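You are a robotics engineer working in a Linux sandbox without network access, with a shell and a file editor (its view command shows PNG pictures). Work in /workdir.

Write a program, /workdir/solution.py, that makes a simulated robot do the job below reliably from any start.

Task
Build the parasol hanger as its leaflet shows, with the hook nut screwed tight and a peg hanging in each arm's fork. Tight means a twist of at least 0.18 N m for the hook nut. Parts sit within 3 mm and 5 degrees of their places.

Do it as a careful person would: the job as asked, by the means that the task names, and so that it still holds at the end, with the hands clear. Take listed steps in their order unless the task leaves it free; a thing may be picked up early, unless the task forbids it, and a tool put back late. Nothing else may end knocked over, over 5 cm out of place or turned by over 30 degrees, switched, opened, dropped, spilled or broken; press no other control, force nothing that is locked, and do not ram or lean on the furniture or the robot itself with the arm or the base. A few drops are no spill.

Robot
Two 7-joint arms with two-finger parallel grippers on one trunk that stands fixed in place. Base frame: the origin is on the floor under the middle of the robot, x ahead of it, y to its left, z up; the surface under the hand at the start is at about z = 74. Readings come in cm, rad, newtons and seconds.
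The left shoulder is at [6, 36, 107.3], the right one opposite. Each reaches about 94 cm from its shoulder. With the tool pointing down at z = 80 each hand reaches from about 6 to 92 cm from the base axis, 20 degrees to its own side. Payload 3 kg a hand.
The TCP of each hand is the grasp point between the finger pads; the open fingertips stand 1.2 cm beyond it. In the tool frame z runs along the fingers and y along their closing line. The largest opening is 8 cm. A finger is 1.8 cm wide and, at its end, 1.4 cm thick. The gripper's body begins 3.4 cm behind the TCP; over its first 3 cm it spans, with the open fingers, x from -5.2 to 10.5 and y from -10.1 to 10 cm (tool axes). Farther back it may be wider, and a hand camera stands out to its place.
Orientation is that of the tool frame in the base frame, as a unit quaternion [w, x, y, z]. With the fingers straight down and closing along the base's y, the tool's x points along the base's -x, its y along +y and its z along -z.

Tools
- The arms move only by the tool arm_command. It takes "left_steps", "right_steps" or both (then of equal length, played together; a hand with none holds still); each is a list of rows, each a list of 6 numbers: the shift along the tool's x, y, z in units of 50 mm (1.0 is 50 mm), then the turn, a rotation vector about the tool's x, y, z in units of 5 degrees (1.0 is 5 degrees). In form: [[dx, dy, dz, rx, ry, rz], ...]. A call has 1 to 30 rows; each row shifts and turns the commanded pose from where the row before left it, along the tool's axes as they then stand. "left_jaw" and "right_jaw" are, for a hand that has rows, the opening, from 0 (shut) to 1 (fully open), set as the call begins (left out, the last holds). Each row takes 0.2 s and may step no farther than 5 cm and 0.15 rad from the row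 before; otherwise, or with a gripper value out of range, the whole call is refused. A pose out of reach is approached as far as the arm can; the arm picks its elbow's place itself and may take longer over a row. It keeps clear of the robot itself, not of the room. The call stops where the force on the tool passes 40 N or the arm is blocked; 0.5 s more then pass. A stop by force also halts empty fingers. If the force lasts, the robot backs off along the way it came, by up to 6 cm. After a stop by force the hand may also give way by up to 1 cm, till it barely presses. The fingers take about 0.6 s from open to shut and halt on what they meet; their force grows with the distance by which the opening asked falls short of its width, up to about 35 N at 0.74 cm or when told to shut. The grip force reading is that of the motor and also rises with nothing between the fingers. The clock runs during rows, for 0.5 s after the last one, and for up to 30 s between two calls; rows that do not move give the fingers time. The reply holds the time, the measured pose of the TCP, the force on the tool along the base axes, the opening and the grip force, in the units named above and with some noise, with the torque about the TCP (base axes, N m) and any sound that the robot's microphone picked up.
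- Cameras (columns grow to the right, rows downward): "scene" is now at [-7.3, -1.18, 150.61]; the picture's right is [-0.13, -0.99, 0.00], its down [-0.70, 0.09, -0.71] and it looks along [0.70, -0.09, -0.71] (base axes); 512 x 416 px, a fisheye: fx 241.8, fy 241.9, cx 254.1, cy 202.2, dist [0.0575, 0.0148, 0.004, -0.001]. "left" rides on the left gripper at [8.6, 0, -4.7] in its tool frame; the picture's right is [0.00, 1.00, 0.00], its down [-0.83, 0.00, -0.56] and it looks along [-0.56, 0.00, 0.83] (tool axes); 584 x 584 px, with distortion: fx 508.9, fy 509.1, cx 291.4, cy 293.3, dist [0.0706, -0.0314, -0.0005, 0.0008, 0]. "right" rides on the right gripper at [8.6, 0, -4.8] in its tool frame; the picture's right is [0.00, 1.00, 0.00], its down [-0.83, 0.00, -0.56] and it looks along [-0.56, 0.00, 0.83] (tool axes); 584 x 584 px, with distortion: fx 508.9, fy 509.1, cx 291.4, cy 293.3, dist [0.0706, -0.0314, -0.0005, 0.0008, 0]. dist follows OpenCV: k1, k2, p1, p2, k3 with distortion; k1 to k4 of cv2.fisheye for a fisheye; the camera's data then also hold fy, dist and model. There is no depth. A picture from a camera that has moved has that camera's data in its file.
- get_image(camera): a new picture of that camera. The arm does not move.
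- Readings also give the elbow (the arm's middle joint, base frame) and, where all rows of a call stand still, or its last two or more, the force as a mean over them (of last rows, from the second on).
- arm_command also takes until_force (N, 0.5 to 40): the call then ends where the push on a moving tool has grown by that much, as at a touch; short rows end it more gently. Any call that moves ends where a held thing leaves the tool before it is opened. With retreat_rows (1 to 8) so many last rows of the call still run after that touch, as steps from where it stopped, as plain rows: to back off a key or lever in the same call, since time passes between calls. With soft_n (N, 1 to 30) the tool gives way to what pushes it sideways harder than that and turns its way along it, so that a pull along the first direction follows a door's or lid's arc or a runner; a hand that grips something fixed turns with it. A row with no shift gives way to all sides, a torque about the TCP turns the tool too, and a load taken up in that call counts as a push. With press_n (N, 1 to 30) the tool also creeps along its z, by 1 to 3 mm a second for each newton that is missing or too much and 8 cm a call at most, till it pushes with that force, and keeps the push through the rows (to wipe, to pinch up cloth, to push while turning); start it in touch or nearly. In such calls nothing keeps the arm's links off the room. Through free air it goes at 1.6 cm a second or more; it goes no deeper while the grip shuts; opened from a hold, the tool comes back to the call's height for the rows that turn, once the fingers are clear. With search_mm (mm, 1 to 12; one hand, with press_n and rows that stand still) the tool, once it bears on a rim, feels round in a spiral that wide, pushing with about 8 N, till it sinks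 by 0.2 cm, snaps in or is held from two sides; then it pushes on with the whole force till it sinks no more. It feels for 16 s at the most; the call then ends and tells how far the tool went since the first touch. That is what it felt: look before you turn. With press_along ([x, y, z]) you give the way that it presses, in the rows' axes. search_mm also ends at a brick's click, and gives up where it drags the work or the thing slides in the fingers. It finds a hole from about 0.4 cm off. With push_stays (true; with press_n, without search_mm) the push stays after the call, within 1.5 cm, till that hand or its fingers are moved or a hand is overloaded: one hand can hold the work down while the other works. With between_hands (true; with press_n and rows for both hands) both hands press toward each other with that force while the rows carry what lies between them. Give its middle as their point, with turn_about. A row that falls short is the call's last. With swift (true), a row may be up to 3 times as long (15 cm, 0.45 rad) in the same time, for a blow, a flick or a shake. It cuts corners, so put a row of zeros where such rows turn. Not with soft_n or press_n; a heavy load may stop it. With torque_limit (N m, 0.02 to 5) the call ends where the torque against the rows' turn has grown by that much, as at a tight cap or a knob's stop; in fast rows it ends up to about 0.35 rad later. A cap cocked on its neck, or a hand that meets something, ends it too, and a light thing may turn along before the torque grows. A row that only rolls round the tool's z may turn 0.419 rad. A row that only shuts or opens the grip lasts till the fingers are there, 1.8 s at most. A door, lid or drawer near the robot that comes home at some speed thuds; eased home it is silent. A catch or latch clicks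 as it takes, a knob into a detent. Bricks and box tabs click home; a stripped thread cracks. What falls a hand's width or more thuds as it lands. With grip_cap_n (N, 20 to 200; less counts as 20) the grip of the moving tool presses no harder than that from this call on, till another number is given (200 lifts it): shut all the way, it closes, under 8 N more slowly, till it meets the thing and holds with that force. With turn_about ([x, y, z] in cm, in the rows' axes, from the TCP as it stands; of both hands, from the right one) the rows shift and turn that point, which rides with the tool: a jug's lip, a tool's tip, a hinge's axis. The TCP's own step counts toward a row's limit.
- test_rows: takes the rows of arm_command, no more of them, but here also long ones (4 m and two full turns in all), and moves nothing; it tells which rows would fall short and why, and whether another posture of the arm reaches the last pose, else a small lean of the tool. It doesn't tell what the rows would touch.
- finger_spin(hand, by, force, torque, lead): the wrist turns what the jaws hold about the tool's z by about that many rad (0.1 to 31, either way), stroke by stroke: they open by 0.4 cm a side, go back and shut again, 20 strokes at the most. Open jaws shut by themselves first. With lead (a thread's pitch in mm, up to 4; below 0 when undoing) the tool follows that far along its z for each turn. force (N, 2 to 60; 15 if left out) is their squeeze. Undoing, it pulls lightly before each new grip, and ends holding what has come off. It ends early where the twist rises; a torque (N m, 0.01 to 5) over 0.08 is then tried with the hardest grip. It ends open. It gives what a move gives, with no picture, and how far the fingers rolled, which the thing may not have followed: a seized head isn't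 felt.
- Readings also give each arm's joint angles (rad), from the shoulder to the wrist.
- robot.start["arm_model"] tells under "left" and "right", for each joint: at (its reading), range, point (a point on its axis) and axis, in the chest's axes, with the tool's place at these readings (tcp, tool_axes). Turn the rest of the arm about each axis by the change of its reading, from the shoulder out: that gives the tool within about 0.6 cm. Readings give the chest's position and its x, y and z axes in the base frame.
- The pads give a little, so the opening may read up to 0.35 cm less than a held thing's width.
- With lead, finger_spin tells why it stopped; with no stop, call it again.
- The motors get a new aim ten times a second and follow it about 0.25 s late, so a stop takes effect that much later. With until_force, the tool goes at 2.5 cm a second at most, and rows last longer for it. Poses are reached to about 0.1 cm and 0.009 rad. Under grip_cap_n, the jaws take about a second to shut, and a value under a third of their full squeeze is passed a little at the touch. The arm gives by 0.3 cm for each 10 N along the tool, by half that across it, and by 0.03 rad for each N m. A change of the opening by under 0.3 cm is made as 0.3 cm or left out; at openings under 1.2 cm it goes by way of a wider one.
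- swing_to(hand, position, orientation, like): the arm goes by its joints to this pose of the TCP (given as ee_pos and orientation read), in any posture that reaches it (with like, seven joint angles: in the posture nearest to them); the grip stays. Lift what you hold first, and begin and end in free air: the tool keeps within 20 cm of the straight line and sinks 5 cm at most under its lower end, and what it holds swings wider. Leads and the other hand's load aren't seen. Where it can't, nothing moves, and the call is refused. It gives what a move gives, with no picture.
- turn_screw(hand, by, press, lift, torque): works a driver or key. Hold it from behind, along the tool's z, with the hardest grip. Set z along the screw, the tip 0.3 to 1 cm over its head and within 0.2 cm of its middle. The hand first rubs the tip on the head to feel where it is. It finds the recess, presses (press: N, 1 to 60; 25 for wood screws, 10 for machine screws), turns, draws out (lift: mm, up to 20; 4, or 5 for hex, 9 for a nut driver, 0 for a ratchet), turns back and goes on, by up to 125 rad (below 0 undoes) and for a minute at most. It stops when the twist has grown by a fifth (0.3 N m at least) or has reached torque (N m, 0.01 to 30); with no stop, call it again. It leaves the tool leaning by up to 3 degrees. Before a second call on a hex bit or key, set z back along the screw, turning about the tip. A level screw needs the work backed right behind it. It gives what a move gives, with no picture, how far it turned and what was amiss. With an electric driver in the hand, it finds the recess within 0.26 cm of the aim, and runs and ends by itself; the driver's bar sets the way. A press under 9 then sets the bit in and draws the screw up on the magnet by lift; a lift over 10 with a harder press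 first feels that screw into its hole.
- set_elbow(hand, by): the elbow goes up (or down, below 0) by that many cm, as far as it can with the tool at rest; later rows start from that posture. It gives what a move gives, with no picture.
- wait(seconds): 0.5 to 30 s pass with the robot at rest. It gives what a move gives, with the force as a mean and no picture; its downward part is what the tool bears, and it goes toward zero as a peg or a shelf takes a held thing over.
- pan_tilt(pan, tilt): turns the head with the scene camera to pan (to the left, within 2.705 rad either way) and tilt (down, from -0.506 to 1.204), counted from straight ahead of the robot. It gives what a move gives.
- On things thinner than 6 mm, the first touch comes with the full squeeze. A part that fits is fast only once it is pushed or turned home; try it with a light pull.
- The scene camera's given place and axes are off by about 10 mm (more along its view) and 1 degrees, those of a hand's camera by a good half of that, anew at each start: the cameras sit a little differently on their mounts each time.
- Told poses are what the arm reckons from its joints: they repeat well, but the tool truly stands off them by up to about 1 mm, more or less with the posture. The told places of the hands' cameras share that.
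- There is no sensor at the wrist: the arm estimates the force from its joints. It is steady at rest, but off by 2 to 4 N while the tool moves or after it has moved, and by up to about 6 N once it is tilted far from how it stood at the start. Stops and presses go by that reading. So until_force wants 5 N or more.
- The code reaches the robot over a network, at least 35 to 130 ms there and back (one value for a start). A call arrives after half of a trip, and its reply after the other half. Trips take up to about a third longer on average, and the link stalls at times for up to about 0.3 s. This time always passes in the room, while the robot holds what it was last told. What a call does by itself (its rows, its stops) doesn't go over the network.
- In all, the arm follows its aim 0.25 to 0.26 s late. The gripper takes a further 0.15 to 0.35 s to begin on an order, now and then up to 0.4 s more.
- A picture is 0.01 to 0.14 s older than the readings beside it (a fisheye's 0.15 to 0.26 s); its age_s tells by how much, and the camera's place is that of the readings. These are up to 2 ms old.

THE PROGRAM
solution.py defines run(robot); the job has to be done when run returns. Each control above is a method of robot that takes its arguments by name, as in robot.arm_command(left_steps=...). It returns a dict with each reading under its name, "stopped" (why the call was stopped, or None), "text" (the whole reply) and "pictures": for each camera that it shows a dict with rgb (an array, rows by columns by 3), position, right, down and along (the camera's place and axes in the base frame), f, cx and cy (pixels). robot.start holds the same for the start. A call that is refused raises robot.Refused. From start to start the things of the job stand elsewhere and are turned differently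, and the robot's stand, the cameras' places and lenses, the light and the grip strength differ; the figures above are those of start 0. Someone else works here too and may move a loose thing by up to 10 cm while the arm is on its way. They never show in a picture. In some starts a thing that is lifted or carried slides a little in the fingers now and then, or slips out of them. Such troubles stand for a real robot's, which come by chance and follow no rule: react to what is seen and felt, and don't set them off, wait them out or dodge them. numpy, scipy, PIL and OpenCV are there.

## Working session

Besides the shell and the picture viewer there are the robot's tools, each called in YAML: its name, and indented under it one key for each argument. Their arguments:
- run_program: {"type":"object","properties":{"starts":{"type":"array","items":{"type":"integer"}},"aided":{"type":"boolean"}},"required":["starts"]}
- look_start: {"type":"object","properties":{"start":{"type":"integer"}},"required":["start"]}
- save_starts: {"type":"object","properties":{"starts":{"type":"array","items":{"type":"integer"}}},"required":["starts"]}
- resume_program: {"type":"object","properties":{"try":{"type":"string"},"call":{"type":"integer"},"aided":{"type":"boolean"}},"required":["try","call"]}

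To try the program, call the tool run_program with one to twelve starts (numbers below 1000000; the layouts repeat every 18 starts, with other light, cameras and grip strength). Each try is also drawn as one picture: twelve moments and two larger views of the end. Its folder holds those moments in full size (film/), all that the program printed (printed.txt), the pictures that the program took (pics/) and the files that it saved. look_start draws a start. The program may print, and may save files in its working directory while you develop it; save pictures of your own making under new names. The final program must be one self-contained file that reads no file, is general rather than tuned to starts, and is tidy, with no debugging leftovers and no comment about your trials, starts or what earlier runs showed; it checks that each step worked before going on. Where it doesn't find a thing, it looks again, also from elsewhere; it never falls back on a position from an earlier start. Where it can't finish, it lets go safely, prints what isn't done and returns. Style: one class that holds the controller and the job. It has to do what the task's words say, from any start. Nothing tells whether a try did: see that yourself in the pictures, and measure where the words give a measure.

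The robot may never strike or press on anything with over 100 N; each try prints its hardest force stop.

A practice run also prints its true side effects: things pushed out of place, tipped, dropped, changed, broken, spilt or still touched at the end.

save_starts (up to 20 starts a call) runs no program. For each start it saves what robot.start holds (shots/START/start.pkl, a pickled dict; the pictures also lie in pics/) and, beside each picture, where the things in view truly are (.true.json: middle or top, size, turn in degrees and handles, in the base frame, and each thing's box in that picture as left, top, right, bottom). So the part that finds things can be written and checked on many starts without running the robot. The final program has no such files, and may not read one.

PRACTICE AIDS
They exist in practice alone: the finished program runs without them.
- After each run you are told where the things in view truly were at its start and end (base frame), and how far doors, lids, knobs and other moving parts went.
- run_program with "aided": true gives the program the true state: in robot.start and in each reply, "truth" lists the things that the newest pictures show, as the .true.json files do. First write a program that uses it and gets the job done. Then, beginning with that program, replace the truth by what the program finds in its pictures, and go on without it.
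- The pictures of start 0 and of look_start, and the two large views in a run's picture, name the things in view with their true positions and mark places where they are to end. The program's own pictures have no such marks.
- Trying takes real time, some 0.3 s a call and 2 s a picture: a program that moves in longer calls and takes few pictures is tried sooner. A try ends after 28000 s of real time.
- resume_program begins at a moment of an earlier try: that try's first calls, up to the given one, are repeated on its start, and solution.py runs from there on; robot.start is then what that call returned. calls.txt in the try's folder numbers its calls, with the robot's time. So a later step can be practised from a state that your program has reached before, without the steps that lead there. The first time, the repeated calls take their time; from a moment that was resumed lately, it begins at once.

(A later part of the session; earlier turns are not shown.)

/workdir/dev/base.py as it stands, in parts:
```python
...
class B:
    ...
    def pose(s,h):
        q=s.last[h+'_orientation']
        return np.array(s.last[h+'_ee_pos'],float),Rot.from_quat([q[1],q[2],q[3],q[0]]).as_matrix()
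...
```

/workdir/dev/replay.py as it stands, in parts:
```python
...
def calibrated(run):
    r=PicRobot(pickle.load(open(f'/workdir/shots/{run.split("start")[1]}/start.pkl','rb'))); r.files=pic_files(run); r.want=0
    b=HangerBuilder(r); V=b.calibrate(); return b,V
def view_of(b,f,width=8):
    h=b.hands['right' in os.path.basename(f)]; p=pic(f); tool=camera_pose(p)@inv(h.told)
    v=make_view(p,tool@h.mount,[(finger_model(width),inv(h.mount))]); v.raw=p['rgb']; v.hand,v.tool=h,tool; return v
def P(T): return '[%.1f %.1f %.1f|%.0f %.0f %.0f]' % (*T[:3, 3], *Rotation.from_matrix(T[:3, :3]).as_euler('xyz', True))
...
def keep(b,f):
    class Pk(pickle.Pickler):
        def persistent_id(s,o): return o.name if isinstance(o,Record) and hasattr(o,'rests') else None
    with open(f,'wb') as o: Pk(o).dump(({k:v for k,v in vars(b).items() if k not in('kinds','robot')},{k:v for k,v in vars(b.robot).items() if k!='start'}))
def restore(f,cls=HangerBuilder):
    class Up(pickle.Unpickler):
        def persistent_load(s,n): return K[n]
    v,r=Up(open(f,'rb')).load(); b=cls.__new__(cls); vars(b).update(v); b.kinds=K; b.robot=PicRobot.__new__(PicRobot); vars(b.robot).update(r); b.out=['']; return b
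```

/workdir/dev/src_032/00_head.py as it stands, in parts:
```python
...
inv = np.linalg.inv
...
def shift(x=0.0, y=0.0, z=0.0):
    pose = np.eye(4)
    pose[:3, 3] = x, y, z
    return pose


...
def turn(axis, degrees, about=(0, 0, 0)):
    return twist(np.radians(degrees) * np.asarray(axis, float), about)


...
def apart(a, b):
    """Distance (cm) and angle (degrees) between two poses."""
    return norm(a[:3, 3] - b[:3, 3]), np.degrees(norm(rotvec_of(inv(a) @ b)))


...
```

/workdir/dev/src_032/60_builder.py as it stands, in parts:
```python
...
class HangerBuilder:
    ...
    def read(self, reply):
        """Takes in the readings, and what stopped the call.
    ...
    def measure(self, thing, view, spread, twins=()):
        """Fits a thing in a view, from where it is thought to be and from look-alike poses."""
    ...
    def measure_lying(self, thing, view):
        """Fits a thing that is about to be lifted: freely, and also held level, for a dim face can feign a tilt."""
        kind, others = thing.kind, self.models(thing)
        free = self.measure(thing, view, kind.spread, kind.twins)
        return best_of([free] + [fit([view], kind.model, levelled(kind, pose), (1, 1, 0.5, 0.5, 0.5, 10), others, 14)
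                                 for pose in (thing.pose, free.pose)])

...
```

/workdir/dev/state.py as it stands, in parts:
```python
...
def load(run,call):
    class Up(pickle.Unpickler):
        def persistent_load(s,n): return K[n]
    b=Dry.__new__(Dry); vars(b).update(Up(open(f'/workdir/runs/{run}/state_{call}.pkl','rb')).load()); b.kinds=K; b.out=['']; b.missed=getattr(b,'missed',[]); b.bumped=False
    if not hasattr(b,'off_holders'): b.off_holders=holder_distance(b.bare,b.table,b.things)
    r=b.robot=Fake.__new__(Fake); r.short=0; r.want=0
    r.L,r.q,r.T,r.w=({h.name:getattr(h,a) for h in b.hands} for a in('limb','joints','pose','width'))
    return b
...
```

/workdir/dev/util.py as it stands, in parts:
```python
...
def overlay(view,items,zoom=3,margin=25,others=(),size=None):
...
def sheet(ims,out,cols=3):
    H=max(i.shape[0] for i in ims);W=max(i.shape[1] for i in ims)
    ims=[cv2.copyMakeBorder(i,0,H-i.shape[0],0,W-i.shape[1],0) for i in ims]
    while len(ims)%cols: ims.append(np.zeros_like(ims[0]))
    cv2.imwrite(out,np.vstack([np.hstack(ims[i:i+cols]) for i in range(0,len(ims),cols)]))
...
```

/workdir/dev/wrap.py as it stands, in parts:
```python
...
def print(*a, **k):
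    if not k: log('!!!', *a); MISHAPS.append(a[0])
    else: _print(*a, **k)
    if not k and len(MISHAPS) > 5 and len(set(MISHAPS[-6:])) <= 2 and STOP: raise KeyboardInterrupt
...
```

View /workdir/v/a.png

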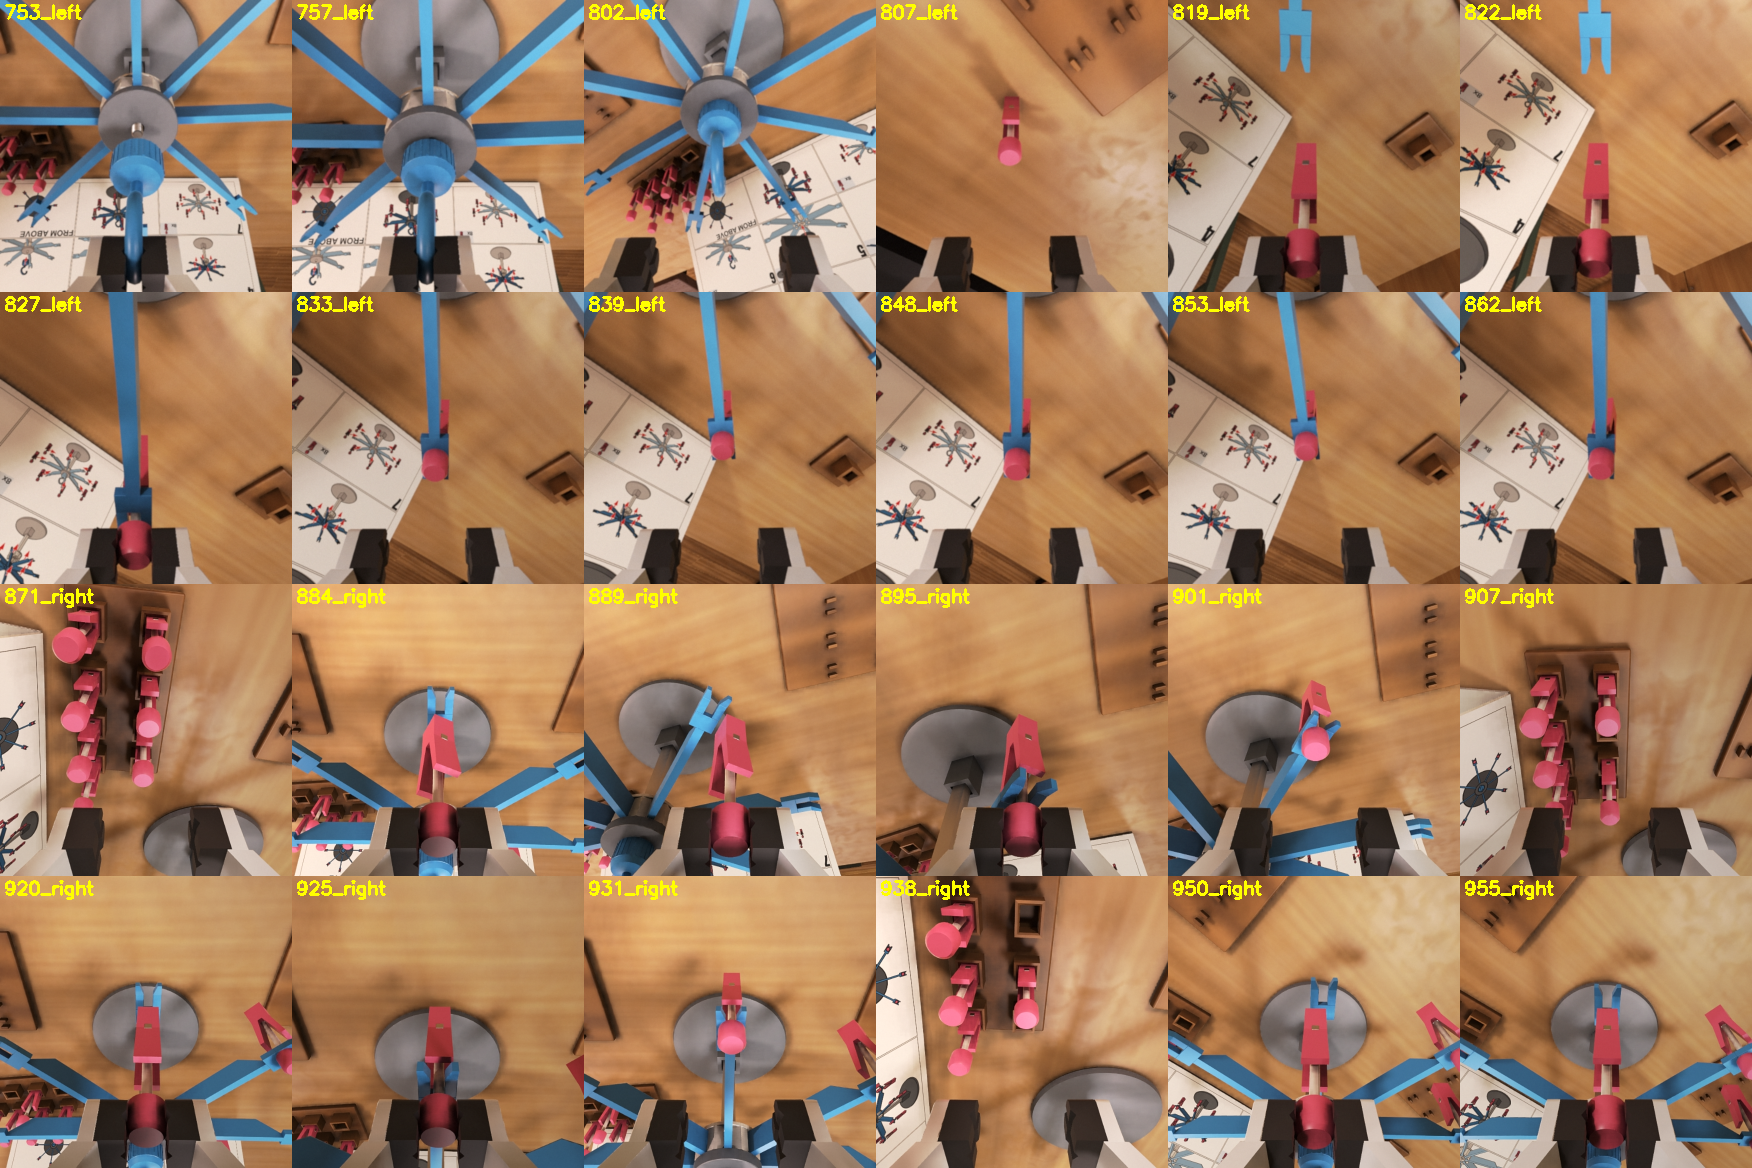

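save_starts:
  starts: [213,214]

```text
shots/213: start.pkl, pics/000_scene.true.json, pics/000_right.true.json, pics/000_left.true.json
shots/214: start.pkl, pics/000_scene.true.json, pics/000_right.true.json, pics/000_left.true.json
```

```bash
cd /workdir && cat > /tmp/a.py <<'EOF'
import glob,os,cv2,numpy as np,json
ims=[]
for n in (807,819,822,827,833,839,848,853,862):
    f=f'/workdir/runs/033_start213/pics/{n}_left.png'; j=json.load(open(f[:-4]+'.json'))
    print(n,np.round(j['position'],2),'right heading',np.degrees(np.arctan2(j['right'][1],j['right'][0])).round(1),np.round(j['along'],2))
    im=cv2.imread(f)[:,172:412] if n in(819,822) else cv2.imread(f)[:,172:412]
    im=cv2.resize(im[150:584],None,fx=1.6,fy=1.6,interpolation=cv2.INTER_CUBIC); cv2.putText(im,str(n),(4,18),0,0.6,(0,255,255),2); ims.append(im)
ims.append(np.zeros_like(ims[0]))
cv2.imwrite('/workdir/v/a.png',np.vstack([np.hstack(ims[i:i+5]) for i in range(0,len(ims),5)]))
EOF
python /tmp/a.py
```

```text
807 [ 47.44 -12.99  93.55] right heading -43.8 [-0.38 -0.4  -0.83]
819 [ 69.67  14.68 104.98] right heading 135.4 [ 0.39  0.39 -0.84]
822 [ 69.04  14.13 104.83] right heading 132.6 [ 0.45  0.38 -0.81]
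827 [64.82 10.19 98.07] right heading 132.7 [ 0.44  0.37 -0.82]
833 [ 64.66  10.56 102.47] right heading 132.7 [ 0.45  0.33 -0.83]
839 [ 64.65  10.65 104.59] right heading 129.7 [ 0.43  0.34 -0.84]
848 [ 64.69  10.39 102.48] right heading 134.2 [ 0.45  0.35 -0.82]
853 [ 64.48  11.01 104.48] right heading 128.0 [ 0.44  0.32 -0.84]
862 [ 64.59  10.36 102.61] right heading 134.2 [ 0.44  0.35 -0.83]
```

View /workdir/v/a.png

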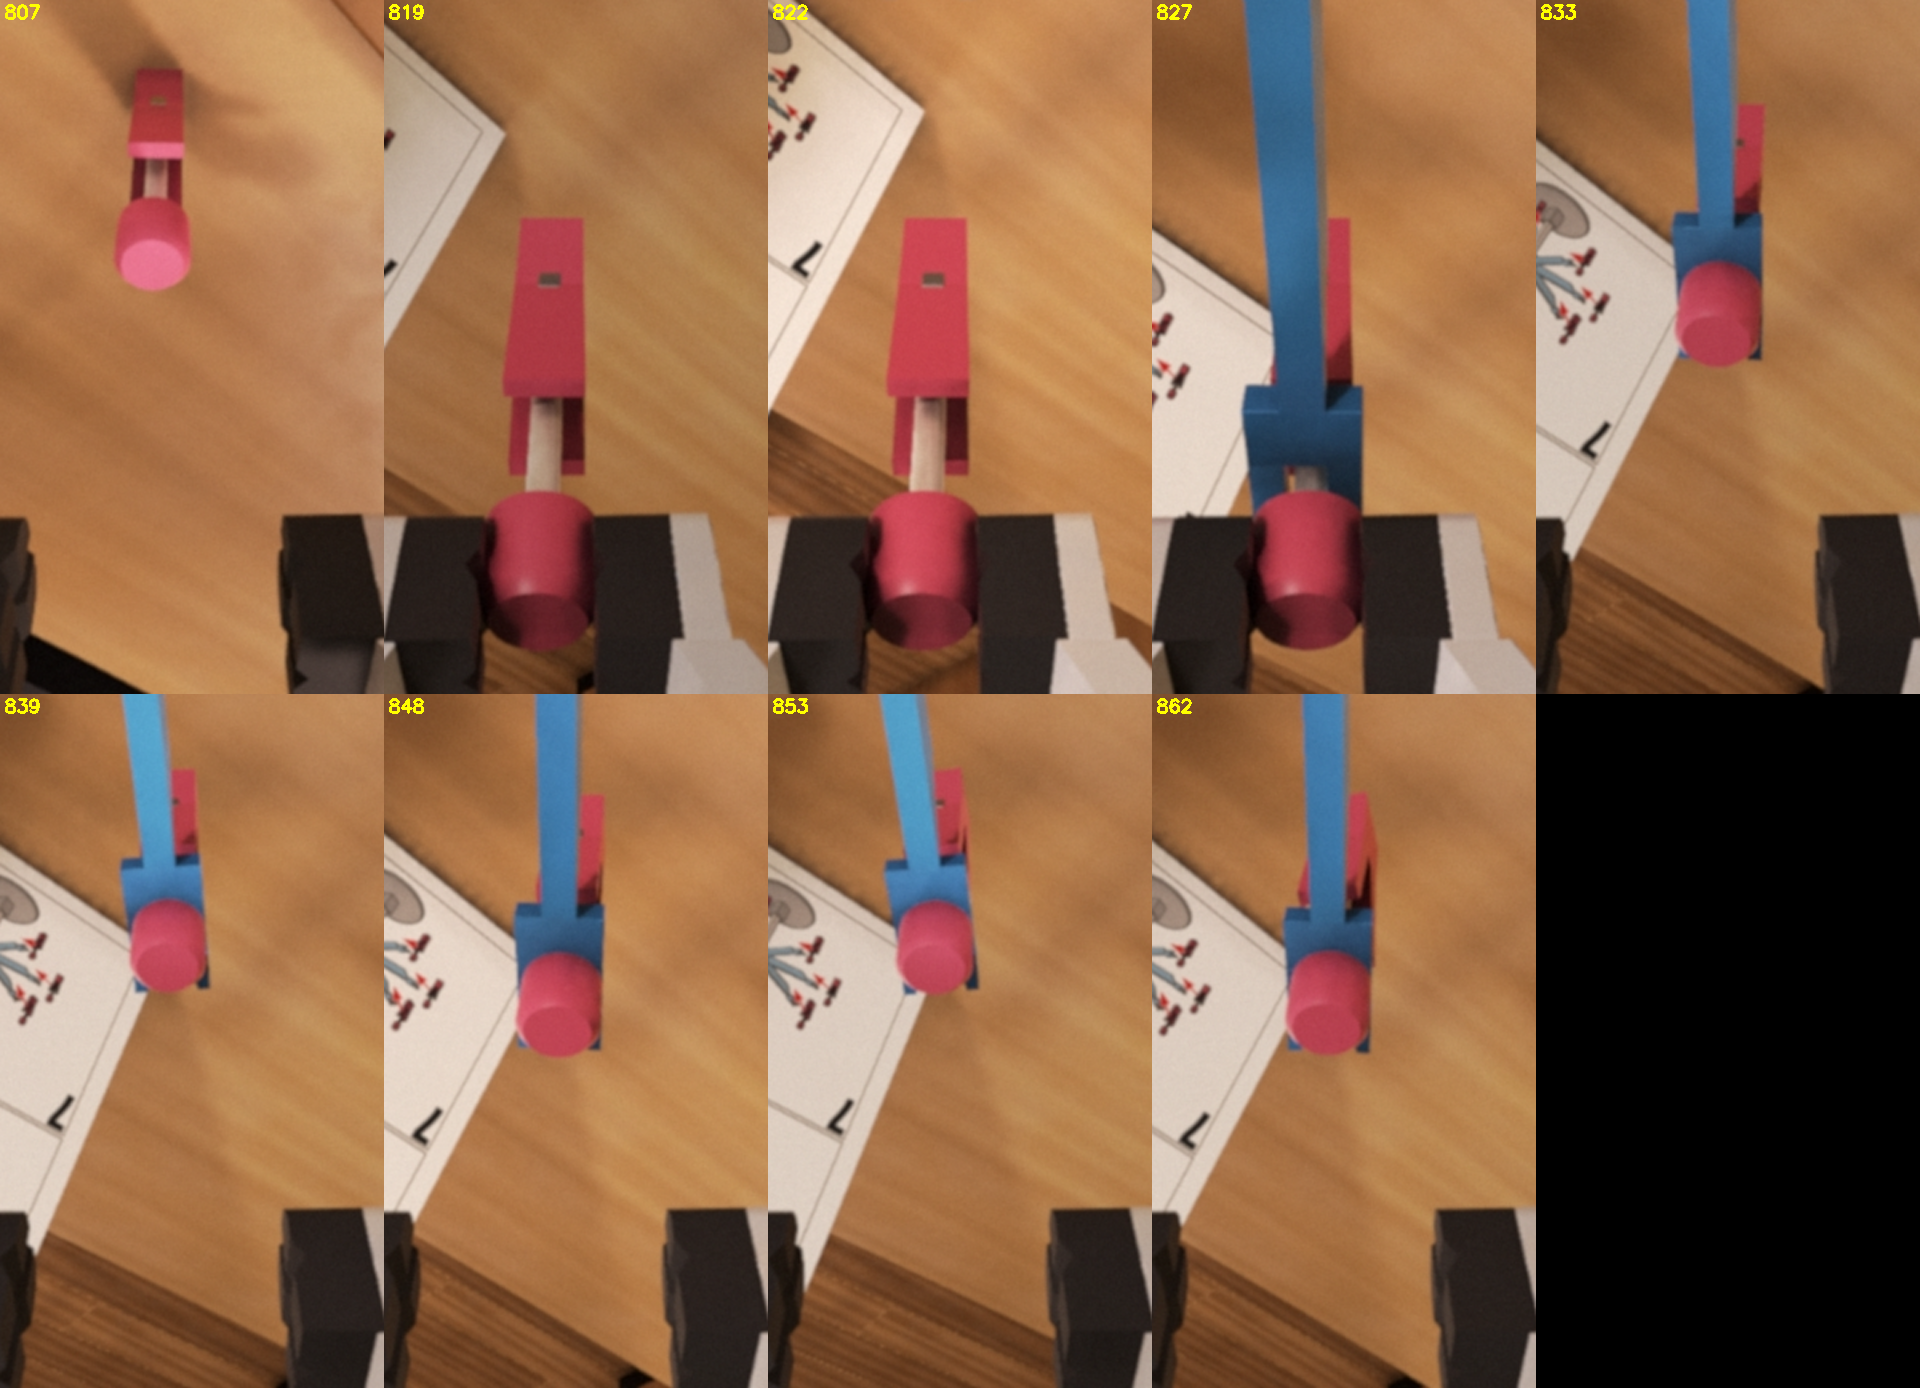

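```bash
cd /workdir && cat src/30_vision.py
```

```text
# ---------------------------------------------------------------- pictures

PAD_CORNER = (1.31, 0.78, 0.665)    # the outer corner of a pad's dark side face, from the TCP of the shut hand


def blue_tint(red, green, blue, total):
    """How blue each pixel is. A highlight pales the colour, so a faint one counts in a patch that has a strong one."""
    strong = np.clip((np.minimum(blue, 1.4 * green) - red) / total / 0.1 - 0.3, 0, 1)
    faint = np.clip(np.minimum(blue - red, 1.5 * (green - red)) / (825 - total) / 0.1, strong, 1)
    patch = cv2.connectedComponents(np.uint8(faint > 0.1))[1]
    share = np.bincount(patch.ravel(), strong.ravel()) / np.maximum(np.bincount(patch.ravel()), 1)
    return np.where(share[patch] > 0.12, faint, strong)


def make_view(picture, camera, hidden=()):
    """A picture ready for measuring; camera is its pose and hidden lists (model, pose) before it."""
    rgb = cv2.GaussianBlur(picture["rgb"].astype(np.float32), (0, 0), 0.7)
    red, green, blue = cv2.split(rgb)
    total = red + green + blue + 30
    grain = np.median(np.abs(green - cv2.GaussianBlur(green, (0, 0), 1.5))[::3, ::3])
    tints = {"blue": blue_tint(red, green, blue, total),
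             "pink": np.clip((red + blue - 2 * green) / total / 0.1 - 0.9, 0, 1) * (red > blue)}
    tints["pale"] = (np.clip(1.3 - (red - blue) / total / 0.16, 0, 1) * np.clip(total / 40 - 3.2, 0, 1)
                     * (1 - tints["blue"]) * (1 - tints["pink"]))
    return Record(rgb=rgb, tints=tints, faint=1.2 + 5 * grain, camera=camera, hidden=list(hidden),
                  lens=np.array([[picture["f"], 0, picture["cx"]], [0, picture["fy"], picture["cy"]], [0, 0, 1]]),
                  dist=np.asarray(picture["dist"], float), size=np.array(rgb.shape[1::-1]))


def project(view, points):
    """The pixels of points and their depths along the view."""
    local = apply(inv(view.camera), points)
    x, y = np.clip(local[:, :2] / np.maximum(local[:, 2:], 1e-3), -1.2, 1.2).T
    k1, k2, p1, p2, k3 = view.dist
    r2 = x * x + y * y
    gain = 1 + r2 * (k1 + r2 * (k2 + r2 * k3))
    bent = np.column_stack([x * gain + 2 * p1 * x * y + p2 * (r2 + 2 * x * x),
                            y * gain + 2 * p2 * x * y + p1 * (r2 + 2 * y * y)])
    return bent * view.lens.diagonal()[:2] + view.lens[:2, 2], local[:, 2]


def sight_lines(view, pixels):
    """The directions of pixels in the camera's own axes, scaled to a depth of 1."""
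    flat = cv2.undistortPoints(np.asarray(pixels, float).reshape(-1, 1, 2), view.lens, view.dist)[:, 0]
    return np.column_stack([flat, np.ones(len(flat))])


def on_plane(view, pixels, height):
    """Where the sight lines through pixels meet the level plane at that height."""
    rays = sight_lines(view, pixels) @ view.camera[:3, :3].T
    return view.camera[:3, 3] + rays * (height - view.camera[2, 3]) / np.minimum(rays[:, 2:], -1e-3)


def in_picture(view, pixels, depths, border=4):
    return (depths > 1) & np.all((pixels > border) & (pixels < view.size - 1 - border), axis=1)


def pick_values(image, pixels):
    flat = np.asarray(pixels, np.float32).reshape(len(pixels), -1, 2)
    values = cv2.remap(image, flat[..., 0], flat[..., 1], cv2.INTER_LINEAR, borderMode=cv2.BORDER_REPLICATE)
    return values.reshape(np.shape(pixels)[:-1] + image.shape[2:])


def unhidden(view, points, others=()):
    """Which points no finger and none of the other (model, pose) pairs hides from the camera."""
    free = np.ones(len(points), bool)
    eye = view.camera[:3, 3]
    for model, pose in [(m, view.camera @ p) for m, p in view.hidden] + list(others):
        back = inv(pose)
        way, middle = unit(points - eye), apply(pose, model.middle) - eye
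        near = np.flatnonzero(free & (norm(np.cross(way, middle), axis=1) < model.radius))
        if len(near):
            free[near] = first_hit(model, apply(back, eye), apply(back, points[near])) > 0.998
    return free


def outline(view, model, pose, others=(), spacing=3.0):
    """The points on a model's edges that a view shows, or None if there are hardly any."""
    eye = apply(inv(pose), view.camera[:3, 3])
    sight = unit(eye - model.point)
    face1, face2 = np.sum(sight * model.n1, axis=1), np.sum(sight * model.n2, axis=1)
    index = np.flatnonzero((face1 * face2 < 0) | (model.sharp & (face1 > 0) & (face2 > 0)))
    points = apply(pose, model.point[index])
    pixels, depths = project(view, points)
    along = project(view, apply(pose, model.point[index] + 0.01 * model.tangent[index]))[0] - pixels
    keep = np.flatnonzero(in_picture(view, pixels, depths) & (norm(along, axis=1) * depths > 1.0))
    keep = keep[first_hit(model, eye, model.point[index[keep]]) > 0.998]
    cells = np.floor(pixels[keep] / spacing) @ (1, 4096)
    keep = keep[np.unique(cells, return_index=True)[1]]
    keep = keep[unhidden(view, points[keep], others)]
    if len(keep) < 6:
        return None
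    index, pixels, depths = index[keep], pixels[keep], depths[keep]
    normal = unit(along[keep] @ [[0, 1], [-1, 0]])
    bulge = project(view, apply(pose, model.point[index] + 0.01 * (model.n1 + model.n2)[index]))[0] - pixels
    normal *= np.where(np.sum(bulge * normal, axis=1) < 0, -1, 1)[:, None]
    beside = points[keep] + (normal @ view.camera[:3, :2].T) * depths[:, None] * 3 / view.lens[0, 0]
    rim = np.isinf(first_hit(model, eye, apply(inv(pose), beside)))
    return Record(point=model.point[index], pixel=pixels, normal=normal, rim=rim)


def edge_peaks(view, line, reach, tint):
    """Offsets along each outline point's normal at which the picture has an edge, and their merits."""
    steps = np.arange(-reach - 2, reach + 2.1, 0.5)
    grid = line.pixel[:, None] + steps[:, None] * line.normal[:, None]
    side = line.normal[:, None] @ [[0, 1], [-1, 0]]
    strips = np.stack([pick_values(view.rgb, grid + k * side) for k in (-2, -0.7, 0.7, 2)])
    slopes = strips[:, :, 2:] - strips[:, :, :-2]
    mean = slopes.mean(axis=0)
    strength = norm(mean, axis=-1)
    before, here, after = strength[:, 2:-4], strength[:, 3:-3], strength[:, 4:-2]
    offsets = steps[4:-4] + 0.25 * np.clip((after - before) / np.maximum(2 * here - before - after, 1e-6), -1, 1)
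    aligned = np.clip(1.5 - 1.5 * norm(slopes - mean, axis=-1).mean(axis=0)[:, 3:-3] / (here + 1e-6), 0, 1)
    merit = ((here >= before) & (here > after)) * aligned * here ** 2 / (here ** 2 + (2 * view.faint) ** 2)
    if tint:
        colour = pick_values(view.tints[tint], grid)
        inside, outside = colour[:, :-8], colour[:, 8:]
        merit *= 0.05 + 0.95 * np.where(line.rim[:, None], inside * (1 - 0.7 * outside), np.maximum(inside, outside))
    return offsets, merit


def fit(views, model, guess, spread, others=(), reach=10, axes=None, pivot=None, spacing=3.0):
    """Lays a model onto the edges in views.

    spread holds how far the guess may be off: three shifts (cm) of the pivot and three turns
    (degrees), along axes (the base's if left out). Returns the pose, the share of the outline that
    the pictures support, the number of outline points, a merit made of both by which to rank fits,
    and the covariance in the terms of spread.
    """
    axes = np.eye(3) if axes is None else axes[:3, :3]
    centre = apply(guess, model.middle if pivot is None else pivot)
    prior = np.diag(1 / np.r_[spread[:3], np.radians(spread[3:])] ** 2)
    state, pose, normal_matrix = np.zeros(6), guess, prior
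    widths = [w for w in (24, 14, 8, 4.5) if w < reach] + [2.5, 1.5]
    for width in [reach] + widths + [None]:
        seen = []
        for view in views:
            line = outline(view, model, pose, others, spacing * (1 if (width or 0) < 5 else 1.7))
            if line is not None:
                seen.append((view, line, *edge_peaks(view, line, max(width or 0, 2.5), model.tint)))
        if not seen:
            return Record(pose=guess, support=0.0, count=0, merit=-9.0, covariance=inv(prior))
        if width is None:
            break
        for _ in range(4):
            normal_matrix, gradient = prior.copy(), -prior @ state
            for view, line, offsets, merit in seen:
                points = apply(pose, line.point)
                pixels, depths = project(view, points)
                at = np.sum((pixels - line.pixel) * line.normal, axis=1)[:, None]
                chance = merit * np.exp(-0.5 * ((offsets - at) / (0.45 * width)) ** 2)
                total = chance.sum(axis=1)
                error = np.sum(chance * (offsets - at), axis=1) / (total + 1e-9)
                weight = total / (total + 0.25) / max(1.0, 0.35 * width) ** 2 * min(1, 80 / len(total))
                flat = apply(inv(view.camera), points)[:, :2] / depths[:, None]
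                pull = np.column_stack([line.normal, -np.sum(line.normal * flat, axis=1)])
                pull = pull @ view.camera[:3, :3].T * (view.lens[0, 0] / depths[:, None])
                jacobian = np.hstack([pull @ axes, np.cross(points - centre - axes @ state[:3], pull) @ axes])
                normal_matrix += jacobian.T @ (weight[:, None] * jacobian)
                gradient += jacobian.T @ (weight * error)
            state += np.linalg.solve(normal_matrix, gradient)
            pose = shift(*(axes @ state[:3])) @ twist(axes @ state[3:], centre) @ guess
    hits = np.concatenate([(merit * (np.abs(offsets) < 1.1)).max(axis=1) for _, _, offsets, merit in seen])
    return Record(pose=pose, support=hits.mean(), count=len(hits), merit=(hits.mean() - 0.25) * np.sqrt(len(hits)),
                  covariance=inv(normal_matrix))


def best_of(results):
    return max(results, key=lambda result: result.merit)


def doubled(x, y):
    """Directions with their angles doubled, so that opposite ones agree and crossing ones cancel."""
    return np.stack([x * x - y * y, 2 * x * y], axis=-1)


def alignments(view, model, guess, others, reach):
    """The guess, shifted across a view by up to reach (cm) to where its outline runs along edges."""
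    line = outline(view, model, guess, others, 8)
    if line is None:
        return []
    dx, dy = cv2.Sobel(view.rgb, -1, 1, 0) / 4, cv2.Sobel(view.rgb, -1, 0, 1) / 4
    edges = cv2.GaussianBlur(doubled(dx, dy).sum(axis=2), (0, 0), 1.5)
    edges /= cv2.GaussianBlur((dx * dx + dy * dy).sum(axis=2), (0, 0), 1.5)[..., None] + (2 * view.faint) ** 2
    if model.tint:
        edges *= cv2.dilate(view.tints[model.tint], np.ones((9, 9)))[..., None]
    scale = view.lens[0, 0] / np.mean(project(view, apply(guess, line.point))[1])
    steps = np.arange(-reach * scale, reach * scale, 2)
    shifts = np.stack(np.meshgrid(steps, steps), axis=-1)
    score = sum(pick_values(edges, pixel + shifts) @ way for pixel, way in zip(line.pixel, doubled(*line.normal.T)))
    peaks = score == cv2.dilate(score, np.ones((7, 7)))
    return [shift(*(view.camera[:3, :2] @ offset / scale)) @ guess
            for offset in shifts[peaks][np.argsort(-score[peaks])[:3]]]


def finger_model(width):
    """The two fingers as the hand's camera sees them, in the tool's frame."""
    y = width / 2
    return solid(mirrored(np.vstack([box((-1.35, 1.35), (y, y + 1.3), (0.7,)),
                                     box((-1.35, 1.35), (y, y + 1.4), (-0.7,)),
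                                     box((-0.9, 0.9), (y, y + 1.3), (1.1,))]), Y)
                 + mirrored(np.vstack([box((-1.35, 1.35), (y, y + 1.4), (-0.7,)),
                                       box((-1.35, 1.35), (y, y + 3), (-3.4,))]), Y))


def pad_offset(view, width):
    """Where the finger pads seem to be, for a view whose camera is given in the tool's frame."""
    x, y, z = PAD_CORNER
    model = solid(mirrored(box((x - 0.3, x), (width / 2, width / 2 + y), (z - 1.41, z)), Y))
    keep = np.all(np.abs(model.point + (0, 0, 2)) > (x - 0.01, width / 2 + 0.25, z + 0.75), axis=1)
    for name in ("point", "tangent", "n1", "n2", "sharp"):
        setattr(model, name, getattr(model, name)[keep])
    grey = np.log(cv2.GaussianBlur(view.rgb.sum(axis=2), (0, 0), 2) + 30)
    offsets = np.mgrid[-1.8:1.81:0.1, -1.8:1.81:0.1, -3:3.01:0.2].reshape(3, -1).T @ view.camera[:3, :3].T
    contrast = np.zeros(len(offsets))
    for point, outward in zip(model.point[:24], unit((model.n1 + model.n2) * (0, 1, 1))):
        outside, inside = (pick_values(grey, project(view, point + step * outward + offsets)[0].reshape(37, -1, 2))
                           for step in (0.12, -0.12))
        contrast += np.clip(outside - inside, -1, 0.7).ravel()
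    return fit([view], model, shift(*offsets[contrast.argmax()]), (0.3, 0.3, 0.3, 0.01, 0.01, 0.01), reach=8)
```

```bash
cd /workdir && cat dev/state.py | head -60; grep -n "def overlay" -A14 dev/*.py | head -40; grep -n "def sheet" -A8 dev/*.py | head -20
```

```text
"""helpers to load a run's checkpoint into the dry builder"""
import sys; A=sys.argv[1:]; sys.argv=sys.argv[:1]; exec(open('/workdir/dev/plan.py').read()); n=0
def load(run,call):
    class Up(pickle.Unpickler):
        def persistent_load(s,n): return K[n]
    b=Dry.__new__(Dry); vars(b).update(Up(open(f'/workdir/runs/{run}/state_{call}.pkl','rb')).load()); b.kinds=K; b.out=['']; b.missed=getattr(b,'missed',[]); b.bumped=False
    if not hasattr(b,'off_holders'): b.off_holders=holder_distance(b.bare,b.table,b.things)
    r=b.robot=Fake.__new__(Fake); r.short=0; r.want=0
    r.L,r.q,r.T,r.w=({h.name:getattr(h,a) for h in b.hands} for a in('limb','joints','pose','width'))
    return b
def why_route(b,h,g):
    sc=b.surroundings(h,h.held); load=apply(inv(h.grip.pose), h.held.kind.model.skin[::2]) if h.held else np.array([(0,0,-2)])
    (q,),(c,)=postures(h.limb,[g]); print(h.name,'from',h.pose[:3,3],'goal',g[:3,3],'z',g[:3,2],'x',g[:3,0],'cost',c,'q',q,'now',h.joints)
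    e1=b.exits(h,sc,load,h.pose,h.joints); e2=b.exits(h,sc,load,g,q)
    print(' out',[e[0] for e in e1],'in',[e[0] for e in e2])
    print(' room at in',[round(swing_room(sc,h.limb,e[2],e[2],h.width,load,0),1) for e in e2],'out',[round(swing_room(sc,h.limb,e[2],e[2],h.width,load,0),1) for e in e1])
    print(' limb',[limb_room(sc,h.limb,e[2][None]).round(1)[0] for e in e2],'tool',[round(tool_room(sc,e[1],h.width),1) for e in e2])
    print(' best swing',max(swing_room(sc,h.limb,a[2],e[2],h.width,load,0) for a in e1 for e in e2))
dev/util.py:9:def overlay(view,items,zoom=3,margin=25,others=(),size=None):
dev/util.py-10-    lines=[outline(view,m,T,others,spacing=4) for m,T in items]; lines=[l for l in lines if l is not None]
dev/util.py-11-    if not lines: return cv2.resize(np.ascontiguousarray(view.raw[::-1,::-1,::-1]),(size or 584,)*2)
dev/util.py-12-    px=np.vstack([l.pixel for l in lines]); lo=np.maximum(px.min(0)-margin,0).astype(int); hi=np.minimum(px.max(0)+margin,584).astype(int)
dev/util.py-13-    if size: zoom=size/max(hi-lo)
dev/util.py-14-    im=cv2.resize(np.ascontiguousarray(view.raw[lo[1]:hi[1],lo[0]:hi[0],::-1]),None,fx=zoom,fy=zoom,interpolation=cv2.INTER_CUBIC)
dev/util.py-15-    for l in lines:
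dev/util.py-16-        for p,r in zip(l.pixel,l.rim):
dev/util.py-17-            q=((p-lo+.5)*zoom-.5)*16
dev/util.py-18-            cv2.circle(im,(int(q[0]),int(q[1])),14,(0,0,255) if r else (0,255,0),-1,cv2.LINE_AA,4)
dev/util.py-19-    return np.ascontiguousarray(im[::-1,::-1])
dev/util.py-20-def sheet(ims,out,cols=3):
dev/util.py-21-    H=max(i.shape[0] for i in ims);W=max(i.shape[1] for i in ims)
dev/util.py-22-    ims=[cv2.copyMakeBorder(i,0,H-i.shape[0],0,W-i.shape[1],0) for i in ims]
dev/util.py-23-    while len(ims)%cols: ims.append(np.zeros_like(ims[0]))
dev/util.py:20:def sheet(ims,out,cols=3):
dev/util.py-21-    H=max(i.shape[0] for i in ims);W=max(i.shape[1] for i in ims)
dev/util.py-22-    ims=[cv2.copyMakeBorder(i,0,H-i.shape[0],0,W-i.shape[1],0) for i in ims]
dev/util.py-23-    while len(ims)%cols: ims.append(np.zeros_like(ims[0]))
dev/util.py-24-    cv2.imwrite(out,np.vstack([np.hstack(ims[i:i+cols]) for i in range(0,len(ims),cols)]))
dev/util.py-25-def measure(build,P,free,views,T,spread,rounds=(8,5,3,2,1.5,1.5),verbose=True):
dev/util.py-26-    """joint fit of dimensions, pose and small per-view corrections"""
dev/util.py-27-    P=dict(P); n=len(views); m=len(free); E=np.zeros((n,6)); cams=[v.camera.copy() for v in views]
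dev/util.py-28-    T0=T; st=np.zeros(6)
```

```bash
cd /workdir && export OMP_NUM_THREADS=1 OPENBLAS_NUM_THREADS=1 && cat > /tmp/a.py <<'EOF'
exec(open('/workdir/dev/replay.py').read())
run='033_start213'
b,V=calibrated(run); keep(b,'/tmp/b213.pkl')
print(b.table)
EOF
time python /tmp/a.py; cat > /tmp/b.py <<'EOF'
exec(open('/workdir/dev/replay.py').read())
run='033_start213'
b=restore('/tmp/b213.pkl')
def thing(name,pose): 
    t=Record(kind=K[name],pose=pose,seat=None,lost=False,misses=0,number=0); b.things.append(t); return t
b.things=[]
hubz=b.table+1.15+13.8
arm=thing('arm',shift(61,6,hubz)@turn(Z,45)@shift(1.5,0,0.32))
F=lambda n:glob.glob(f'/workdir/runs/{run}/pics/{n}_*.png')[0]
v=view_of(b,F(822),1.5); r=b.measure(arm,v,(0.5,0.5,0.2,1.5,1.5,3)); arm.pose=r.pose; print('arm',P(r.pose),r.support,r.count)
peg=thing('peg',arm.pose@shift(12.72,0,-4.35))
ims=[]
for n in (833,839,848,853,862):
    v=view_of(b,F(n),3.3)
    r=b.measure(arm,v,(0.3,0.3,0.1,1,1,2)); arm.pose=r.pose; peg.pose=arm.pose@shift(12.72,0,-4.35)
    r=b.measure(peg,v,(0.3,0.3,0.3,3,3,8))
    print(n,'arm',P(arm.pose),'peg rel',P(inv(peg.pose)@r.pose),round(r.support,2),r.count,'sd',np.degrees(np.sqrt(np.diag(r.covariance)[3:])).round(1), 'angle',apart(peg.pose,r.pose))
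    r2=b.measure_lying(peg,v); print('    lying',P(inv(peg.pose)@r2.pose),round(r2.support,2),r2.count,np.degrees(np.sqrt(np.diag(r2.covariance)[3:])).round(1))
    ims.append(overlay(v,[(K['peg'].model,r.pose)],others=[(K['arm'].model,arm.pose)],size=600))
sheet(ims,'/workdir/v/a.png',5)
EOF
python /tmp/b.py
```

```text
0.848869800567627
73.99277213714929
0.8200247287750244
arm [62.1 7.0 89.4|-1 -1 43] 0.93645173 192
833 arm [62.2 6.9 89.3|-4 -0 44] peg rel [-0.0 0.4 -0.1|3 2 -4] 0.54 137 sd [0.3 0.3 1.7] angle (np.float64(0.43907026325981663), np.float64(5.809502534720911))
    lying [-0.0 0.4 -0.1|3 2 -4] 0.55 133 [0.3 0.3 1.7]
839 arm [62.2 6.9 89.4|-4 -0 44] peg rel [-0.0 0.4 -0.1|3 2 -5] 0.51 112 sd [0.4 0.3 1.8] angle (np.float64(0.4013384142983593), np.float64(5.835317579374176))
    lying [0.0 0.4 -0.1|3 2 -4] 0.52 113 [0.4 0.3 1.8]
848 arm [62.1 6.9 89.5|-4 0 44] peg rel [0.1 0.3 -0.2|3 2 -6] 0.56 128 sd [0.3 0.3 1.5] angle (np.float64(0.3809471495471892), np.float64(7.013982209187226))
    lying [0.1 0.3 -0.2|3 2 -6] 0.55 126 [0.3 0.3 1.5]
853 arm [62.2 6.9 89.5|-5 0 44] peg rel [0.0 0.5 -0.1|4 2 -9] 0.44 124 sd [0.4 0.4 2. ] angle (np.float64(0.5261321237572582), np.float64(9.877644142624499))
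    lying [0.0 0.5 -0.1|4 2 -9] 0.45 125 [0.4 0.4 2. ]
862 arm [62.2 6.9 89.5|-5 0 45] peg rel [0.0 0.6 -0.2|5 -0 10] 0.5 190 sd [0.3 0.3 0.7] angle (np.float64(0.5798610151436782), np.float64(11.521482113831514))
    lying [0.0 0.6 -0.2|5 -0 11] 0.51 192 [0.3 0.3 0.7]
real	0m16.371s
user	0m15.988s
sys	0m0.291s
```

View /workdir/v/a.png

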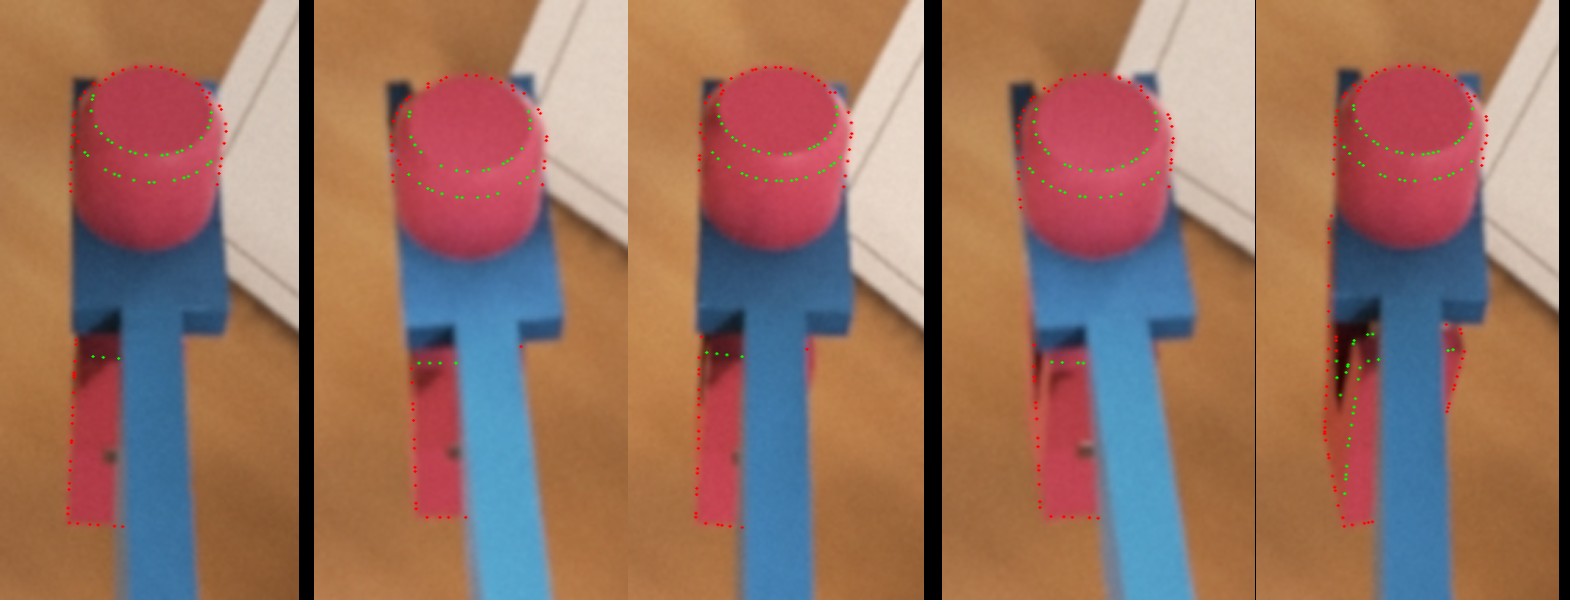

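```bash
cd /workdir && cat dev/wrap.py | head -80; for r in runs/02[4-9]_* runs/030_*; do n=$(grep -c settle $r/log.txt 2>/dev/null); [ "$n" != 0 ] && echo $r $n; done; ls runs/030_start118 2>/dev/null | head
```

```text
# ================= development wrapper (not part of the final program)
import pickle, time, base64, zlib, traceback, warnings
warnings.simplefilter('ignore')
LOG = None
def log(*a):
    print(*a, file=LOG, flush=True)
def P(T):
    return '[%.2f %.2f %.2f|%.1f %.1f %.1f]' % (*T[:3, 3], *Rotation.from_matrix(T[:3, :3]).as_euler('xyz', True))
class Proxy:
    def __init__(s, r): s.r = r; s.start = r.start; s.Refused = r.Refused; s.n = CALL0; s.pic = 0; s.truth = {}; s.t = 0
    def __getattr__(s, name):
        def f(**k):
            try: r = getattr(s.r, name)(**k)
            except s.r.Refused as e: log('   REFUSED', name, e); raise
            s.n += 1
            for t in r.get('truth') or []: s.truth[t['name'], tuple(t['centre'])] = t
            if name == 'get_image': s.pic += 1; s.last = r; log('   #%d pic' % s.n, k['camera']); return r
            s.t = r['t']
            h = k.get('hand') or ('left' if 'left_steps' in k else 'right' if 'right_steps' in k else s.h); s.h = h
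            o = {a: b for a, b in k.items() if a not in ('hand', 'position', 'orientation', 'like', 'seconds') and 'steps' not in a}
            n = len(k.get(h + '_steps', []))
            extra = [l for l in r['text'].split('\n') if not l.startswith(('t:', 'left_', 'right_', 'chest', 'head', 'truth', 'left joints', 'right joints'))]
            log('   #%d %.1f' % (s.n, r['t']), name[:5], h[0], n or '', o or '', r[h + '_ee_pos'], 'F', r[h + '_force'], 'Tz', r[h + '_ft_torque'][2], 'w', r[h + '_gripper_width'], r['stopped'] or '', __import__('re').sub(r'stops so far: \d+, the hardest at \d+ N', '', ' '.join(extra))[:260],
                'dq %.2f' % np.abs(np.array(k['like']) - r[h + '_joint angles']).max() if 'like' in k else '')
            return r
        return f
def describe(x):
    if isinstance(x, np.ndarray) and x.shape == (4, 4): return P(x)
    if isinstance(x, Record):
        if hasattr(x, 'limb'): return x.name
        if hasattr(x, 'support'): return 'fit%s sup %.2f n%d sd %s' % (P(x.pose), x.support, x.count, np.round(np.sqrt(x.covariance.diagonal()) * [1, 1, 1, 57, 57, 57], 2))
        if hasattr(x, 'passing'): return 'plan(%s %s %s cost %.1f %s)' % (describe(x.thing), x.hand.name, P(x.grip.pose), x.cost, x.passing and (P(x.passing.grip.pose), P(x.passing.meeting)))
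        if hasattr(x, 'lost'): return x.kind.name + P(x.pose)
        if hasattr(x, 'opening'): return 'grip' + P(x.pose)
        if hasattr(x, 'offset'): return 'seat' + P(x.parent.pose @ x.offset)
    if isinstance(x, tuple) and len(x) == 3 and np.isscalar(x[0]): return '%.2f %.2f %.1f' % x
    if isinstance(x, (list, tuple)): return '(%d)' % len(x)
    if isinstance(x, Record): return ''
    return str(x)[:50]
def traced(name):
    f = getattr(HangerBuilder, name)
    def g(self, *a, **k):
        t = time.process_time()
        if name not in QUIET: log('>', name, *map(describe, a))
        th = a[0].held if name == 'measure_load' else a[0] if a else ''
        before, pose0 = describe(th), getattr(th, 'pose', None)
        r = f(self, *a, **k)
        if name in QUIET and name != 'look': log(' =', name, before, '->', describe(r), '%.1fs' % (time.process_time() - t))
        if name in ('measure', 'measure_load') and DUMP:
            FITS.append(dict(call=self.robot.n, kind=th.kind.name, before=pose0, pose=r.pose, support=r.support, spread=a[2] if name == 'measure' else None,
                             others=[(o.kind.name, o.pose) for o in self.things if o is not th and not o.lost], views=[a[1].serial], held=name != 'measure'))
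        if name == 'take_stock': log('   STOCK table %.2f' % self.table, *[describe(t) + ('*' if t.seat else '') for t in self.things])
        if name == 'look' and DUMP:
            r.serial = len(VIEWS); p = self.robot.last['pictures'][a[0].name]
            VIEWS.append(dict(call=self.robot.n, hand=a[0].name, tool=r.tool, mount=a[0].mount, width=a[0].width, truth=self.robot.last.get('truth'), pic={**p, 'rgb': cv2.imencode('.png', p['rgb'])[1]}))
        return r
    setattr(HangerBuilder, name, g)
FITS, VIEWS, DUMP, MISHAPS = [], [], True, []
QUIET = ('measure', 'measure_lying', 'measure_load', 'direct_plan', 'passing_plan', 'look', 'line_up', 'misplacement')
for _n in QUIET + ('calibrate', 'take_stock', 'put_aside', 'survey', 'grasp', 'release', 'insert', 'set_down', 'add', 'restage', 'tighten', 'settle', 'feel', 'hand_over', 'push_home', 'confirm', 'clear_way', 'inspect', 'drag', 'rescue', 'find_strays', 'let_go'):
    if hasattr(HangerBuilder, _n): traced(_n)
def save_state(b):
    class Pk(pickle.Pickler):
        def persistent_id(s, o):
            return o.name if isinstance(o, Record) and hasattr(o, 'rests') else None
    with open('state_%d.pkl' % b.robot.n, 'wb') as f: Pk(f).dump({k: v for k, v in vars(b).items() if k not in ('robot', 'kinds')})
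    log('CHECKPOINT', b.robot.n)
def load_state(b, data):
    import io
    class Up(pickle.Unpickler):
        def persistent_load(s, n): return b.kinds[n]
    vars(b).update(Up(io.BytesIO(data)).load())
def checkpointed(name):
    f = getattr(HangerBuilder, name)
    def g(self, *a, **k):
        save_state(self)
        if STOP and self.robot.t > STOP: raise KeyboardInterrupt
        return f(self, *a, **k)
runs/024_start39 1
runs/024_start42 1
runs/024_start44 1
runs/025_start56 2
runs/025_start59 1
runs/025_start63 2
runs/025_start67 2
runs/025_start68 1
runs/029_start81 1
runs/029_start92 1
runs/029_start93 1
runs/029_start97 1
runs/030_start120 2
```

```bash
cd /workdir && cat > /tmp/a.py <<'EOF'
import glob,os,cv2,numpy as np,json,sys
fs=sorted(glob.glob('/workdir/runs/033_start214/pics/*.png'),key=lambda f:int(os.path.basename(f).split('_')[0]))
def sv(f):
    j=json.load(open(f[:-4]+'.json')); return j['position'][2]>124 and j['along'][2]<-0.99
print(' '.join(os.path.basename(f)[:-4].replace('_left','L').replace('_right','R')+('*' if sv(f) else '') for f in fs))
ims=[]
for f in [f for f in fs if not sv(f)][3:39]:
    im=cv2.resize(cv2.imread(f),(250,250)); cv2.putText(im,os.path.basename(f)[:-4],(4,18),0,0.6,(0,255,255),2); ims.append(im)
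while len(ims)%8: ims.append(np.zeros_like(ims[0]))
cv2.imwrite('/workdir/v/a.png',np.vstack([np.hstack(ims[i:i+8]) for i in range(0,len(ims),8)]))
EOF
python /tmp/a.py
```

```text
000_scene 000L 000R 011L* 016L* 019L* 024L* 028L* 035R* 040R* 044R* 049R* 052R* 057R 060R 070L 073L 086R 097R 104R 115L 125L 131L 137L 145L 151L 159R 168R 174R 180R 191R 197R 207L 219L 225L 231L 245L 249L 254L 261L 269L 281L 284L 291L 297L* 301L* 304L* 309L* 312L* 318R* 322R* 325R* 329R* 333R* 342L 351L 356L 361L 370R 382R 386R 391R 398R 408R 412R 417R 426L 445L 449L 455L 464L* 468L* 471L* 475L* 478L* 484R* 488R* 493R* 497R* 500R* 510L 523L 527L 532L 541R 552R 556R 563R 567R 575R 579R 586R 590R 595R 601R 611R 615R 622R 626R 631R 641L 653L 657L 662L 670L 680L 684L 689L 700R 710R 714R 719R 729L 739L 743L 748L 755L 767L 773R 786R 790R 835R 841R 850R 855R 861R 867R 878R 883R 889R 897R 908R 913R 919R 925R 935R 940R 946R 952R 969R 974R 980R 989R 1003R 1008R 1014R 1023R 1039R 1044R 1051R 1058R 1070R 1076R 1084L 1099L 1104L 1109L 1116L 1121L* 1125L* 1131R* 1135R*
```

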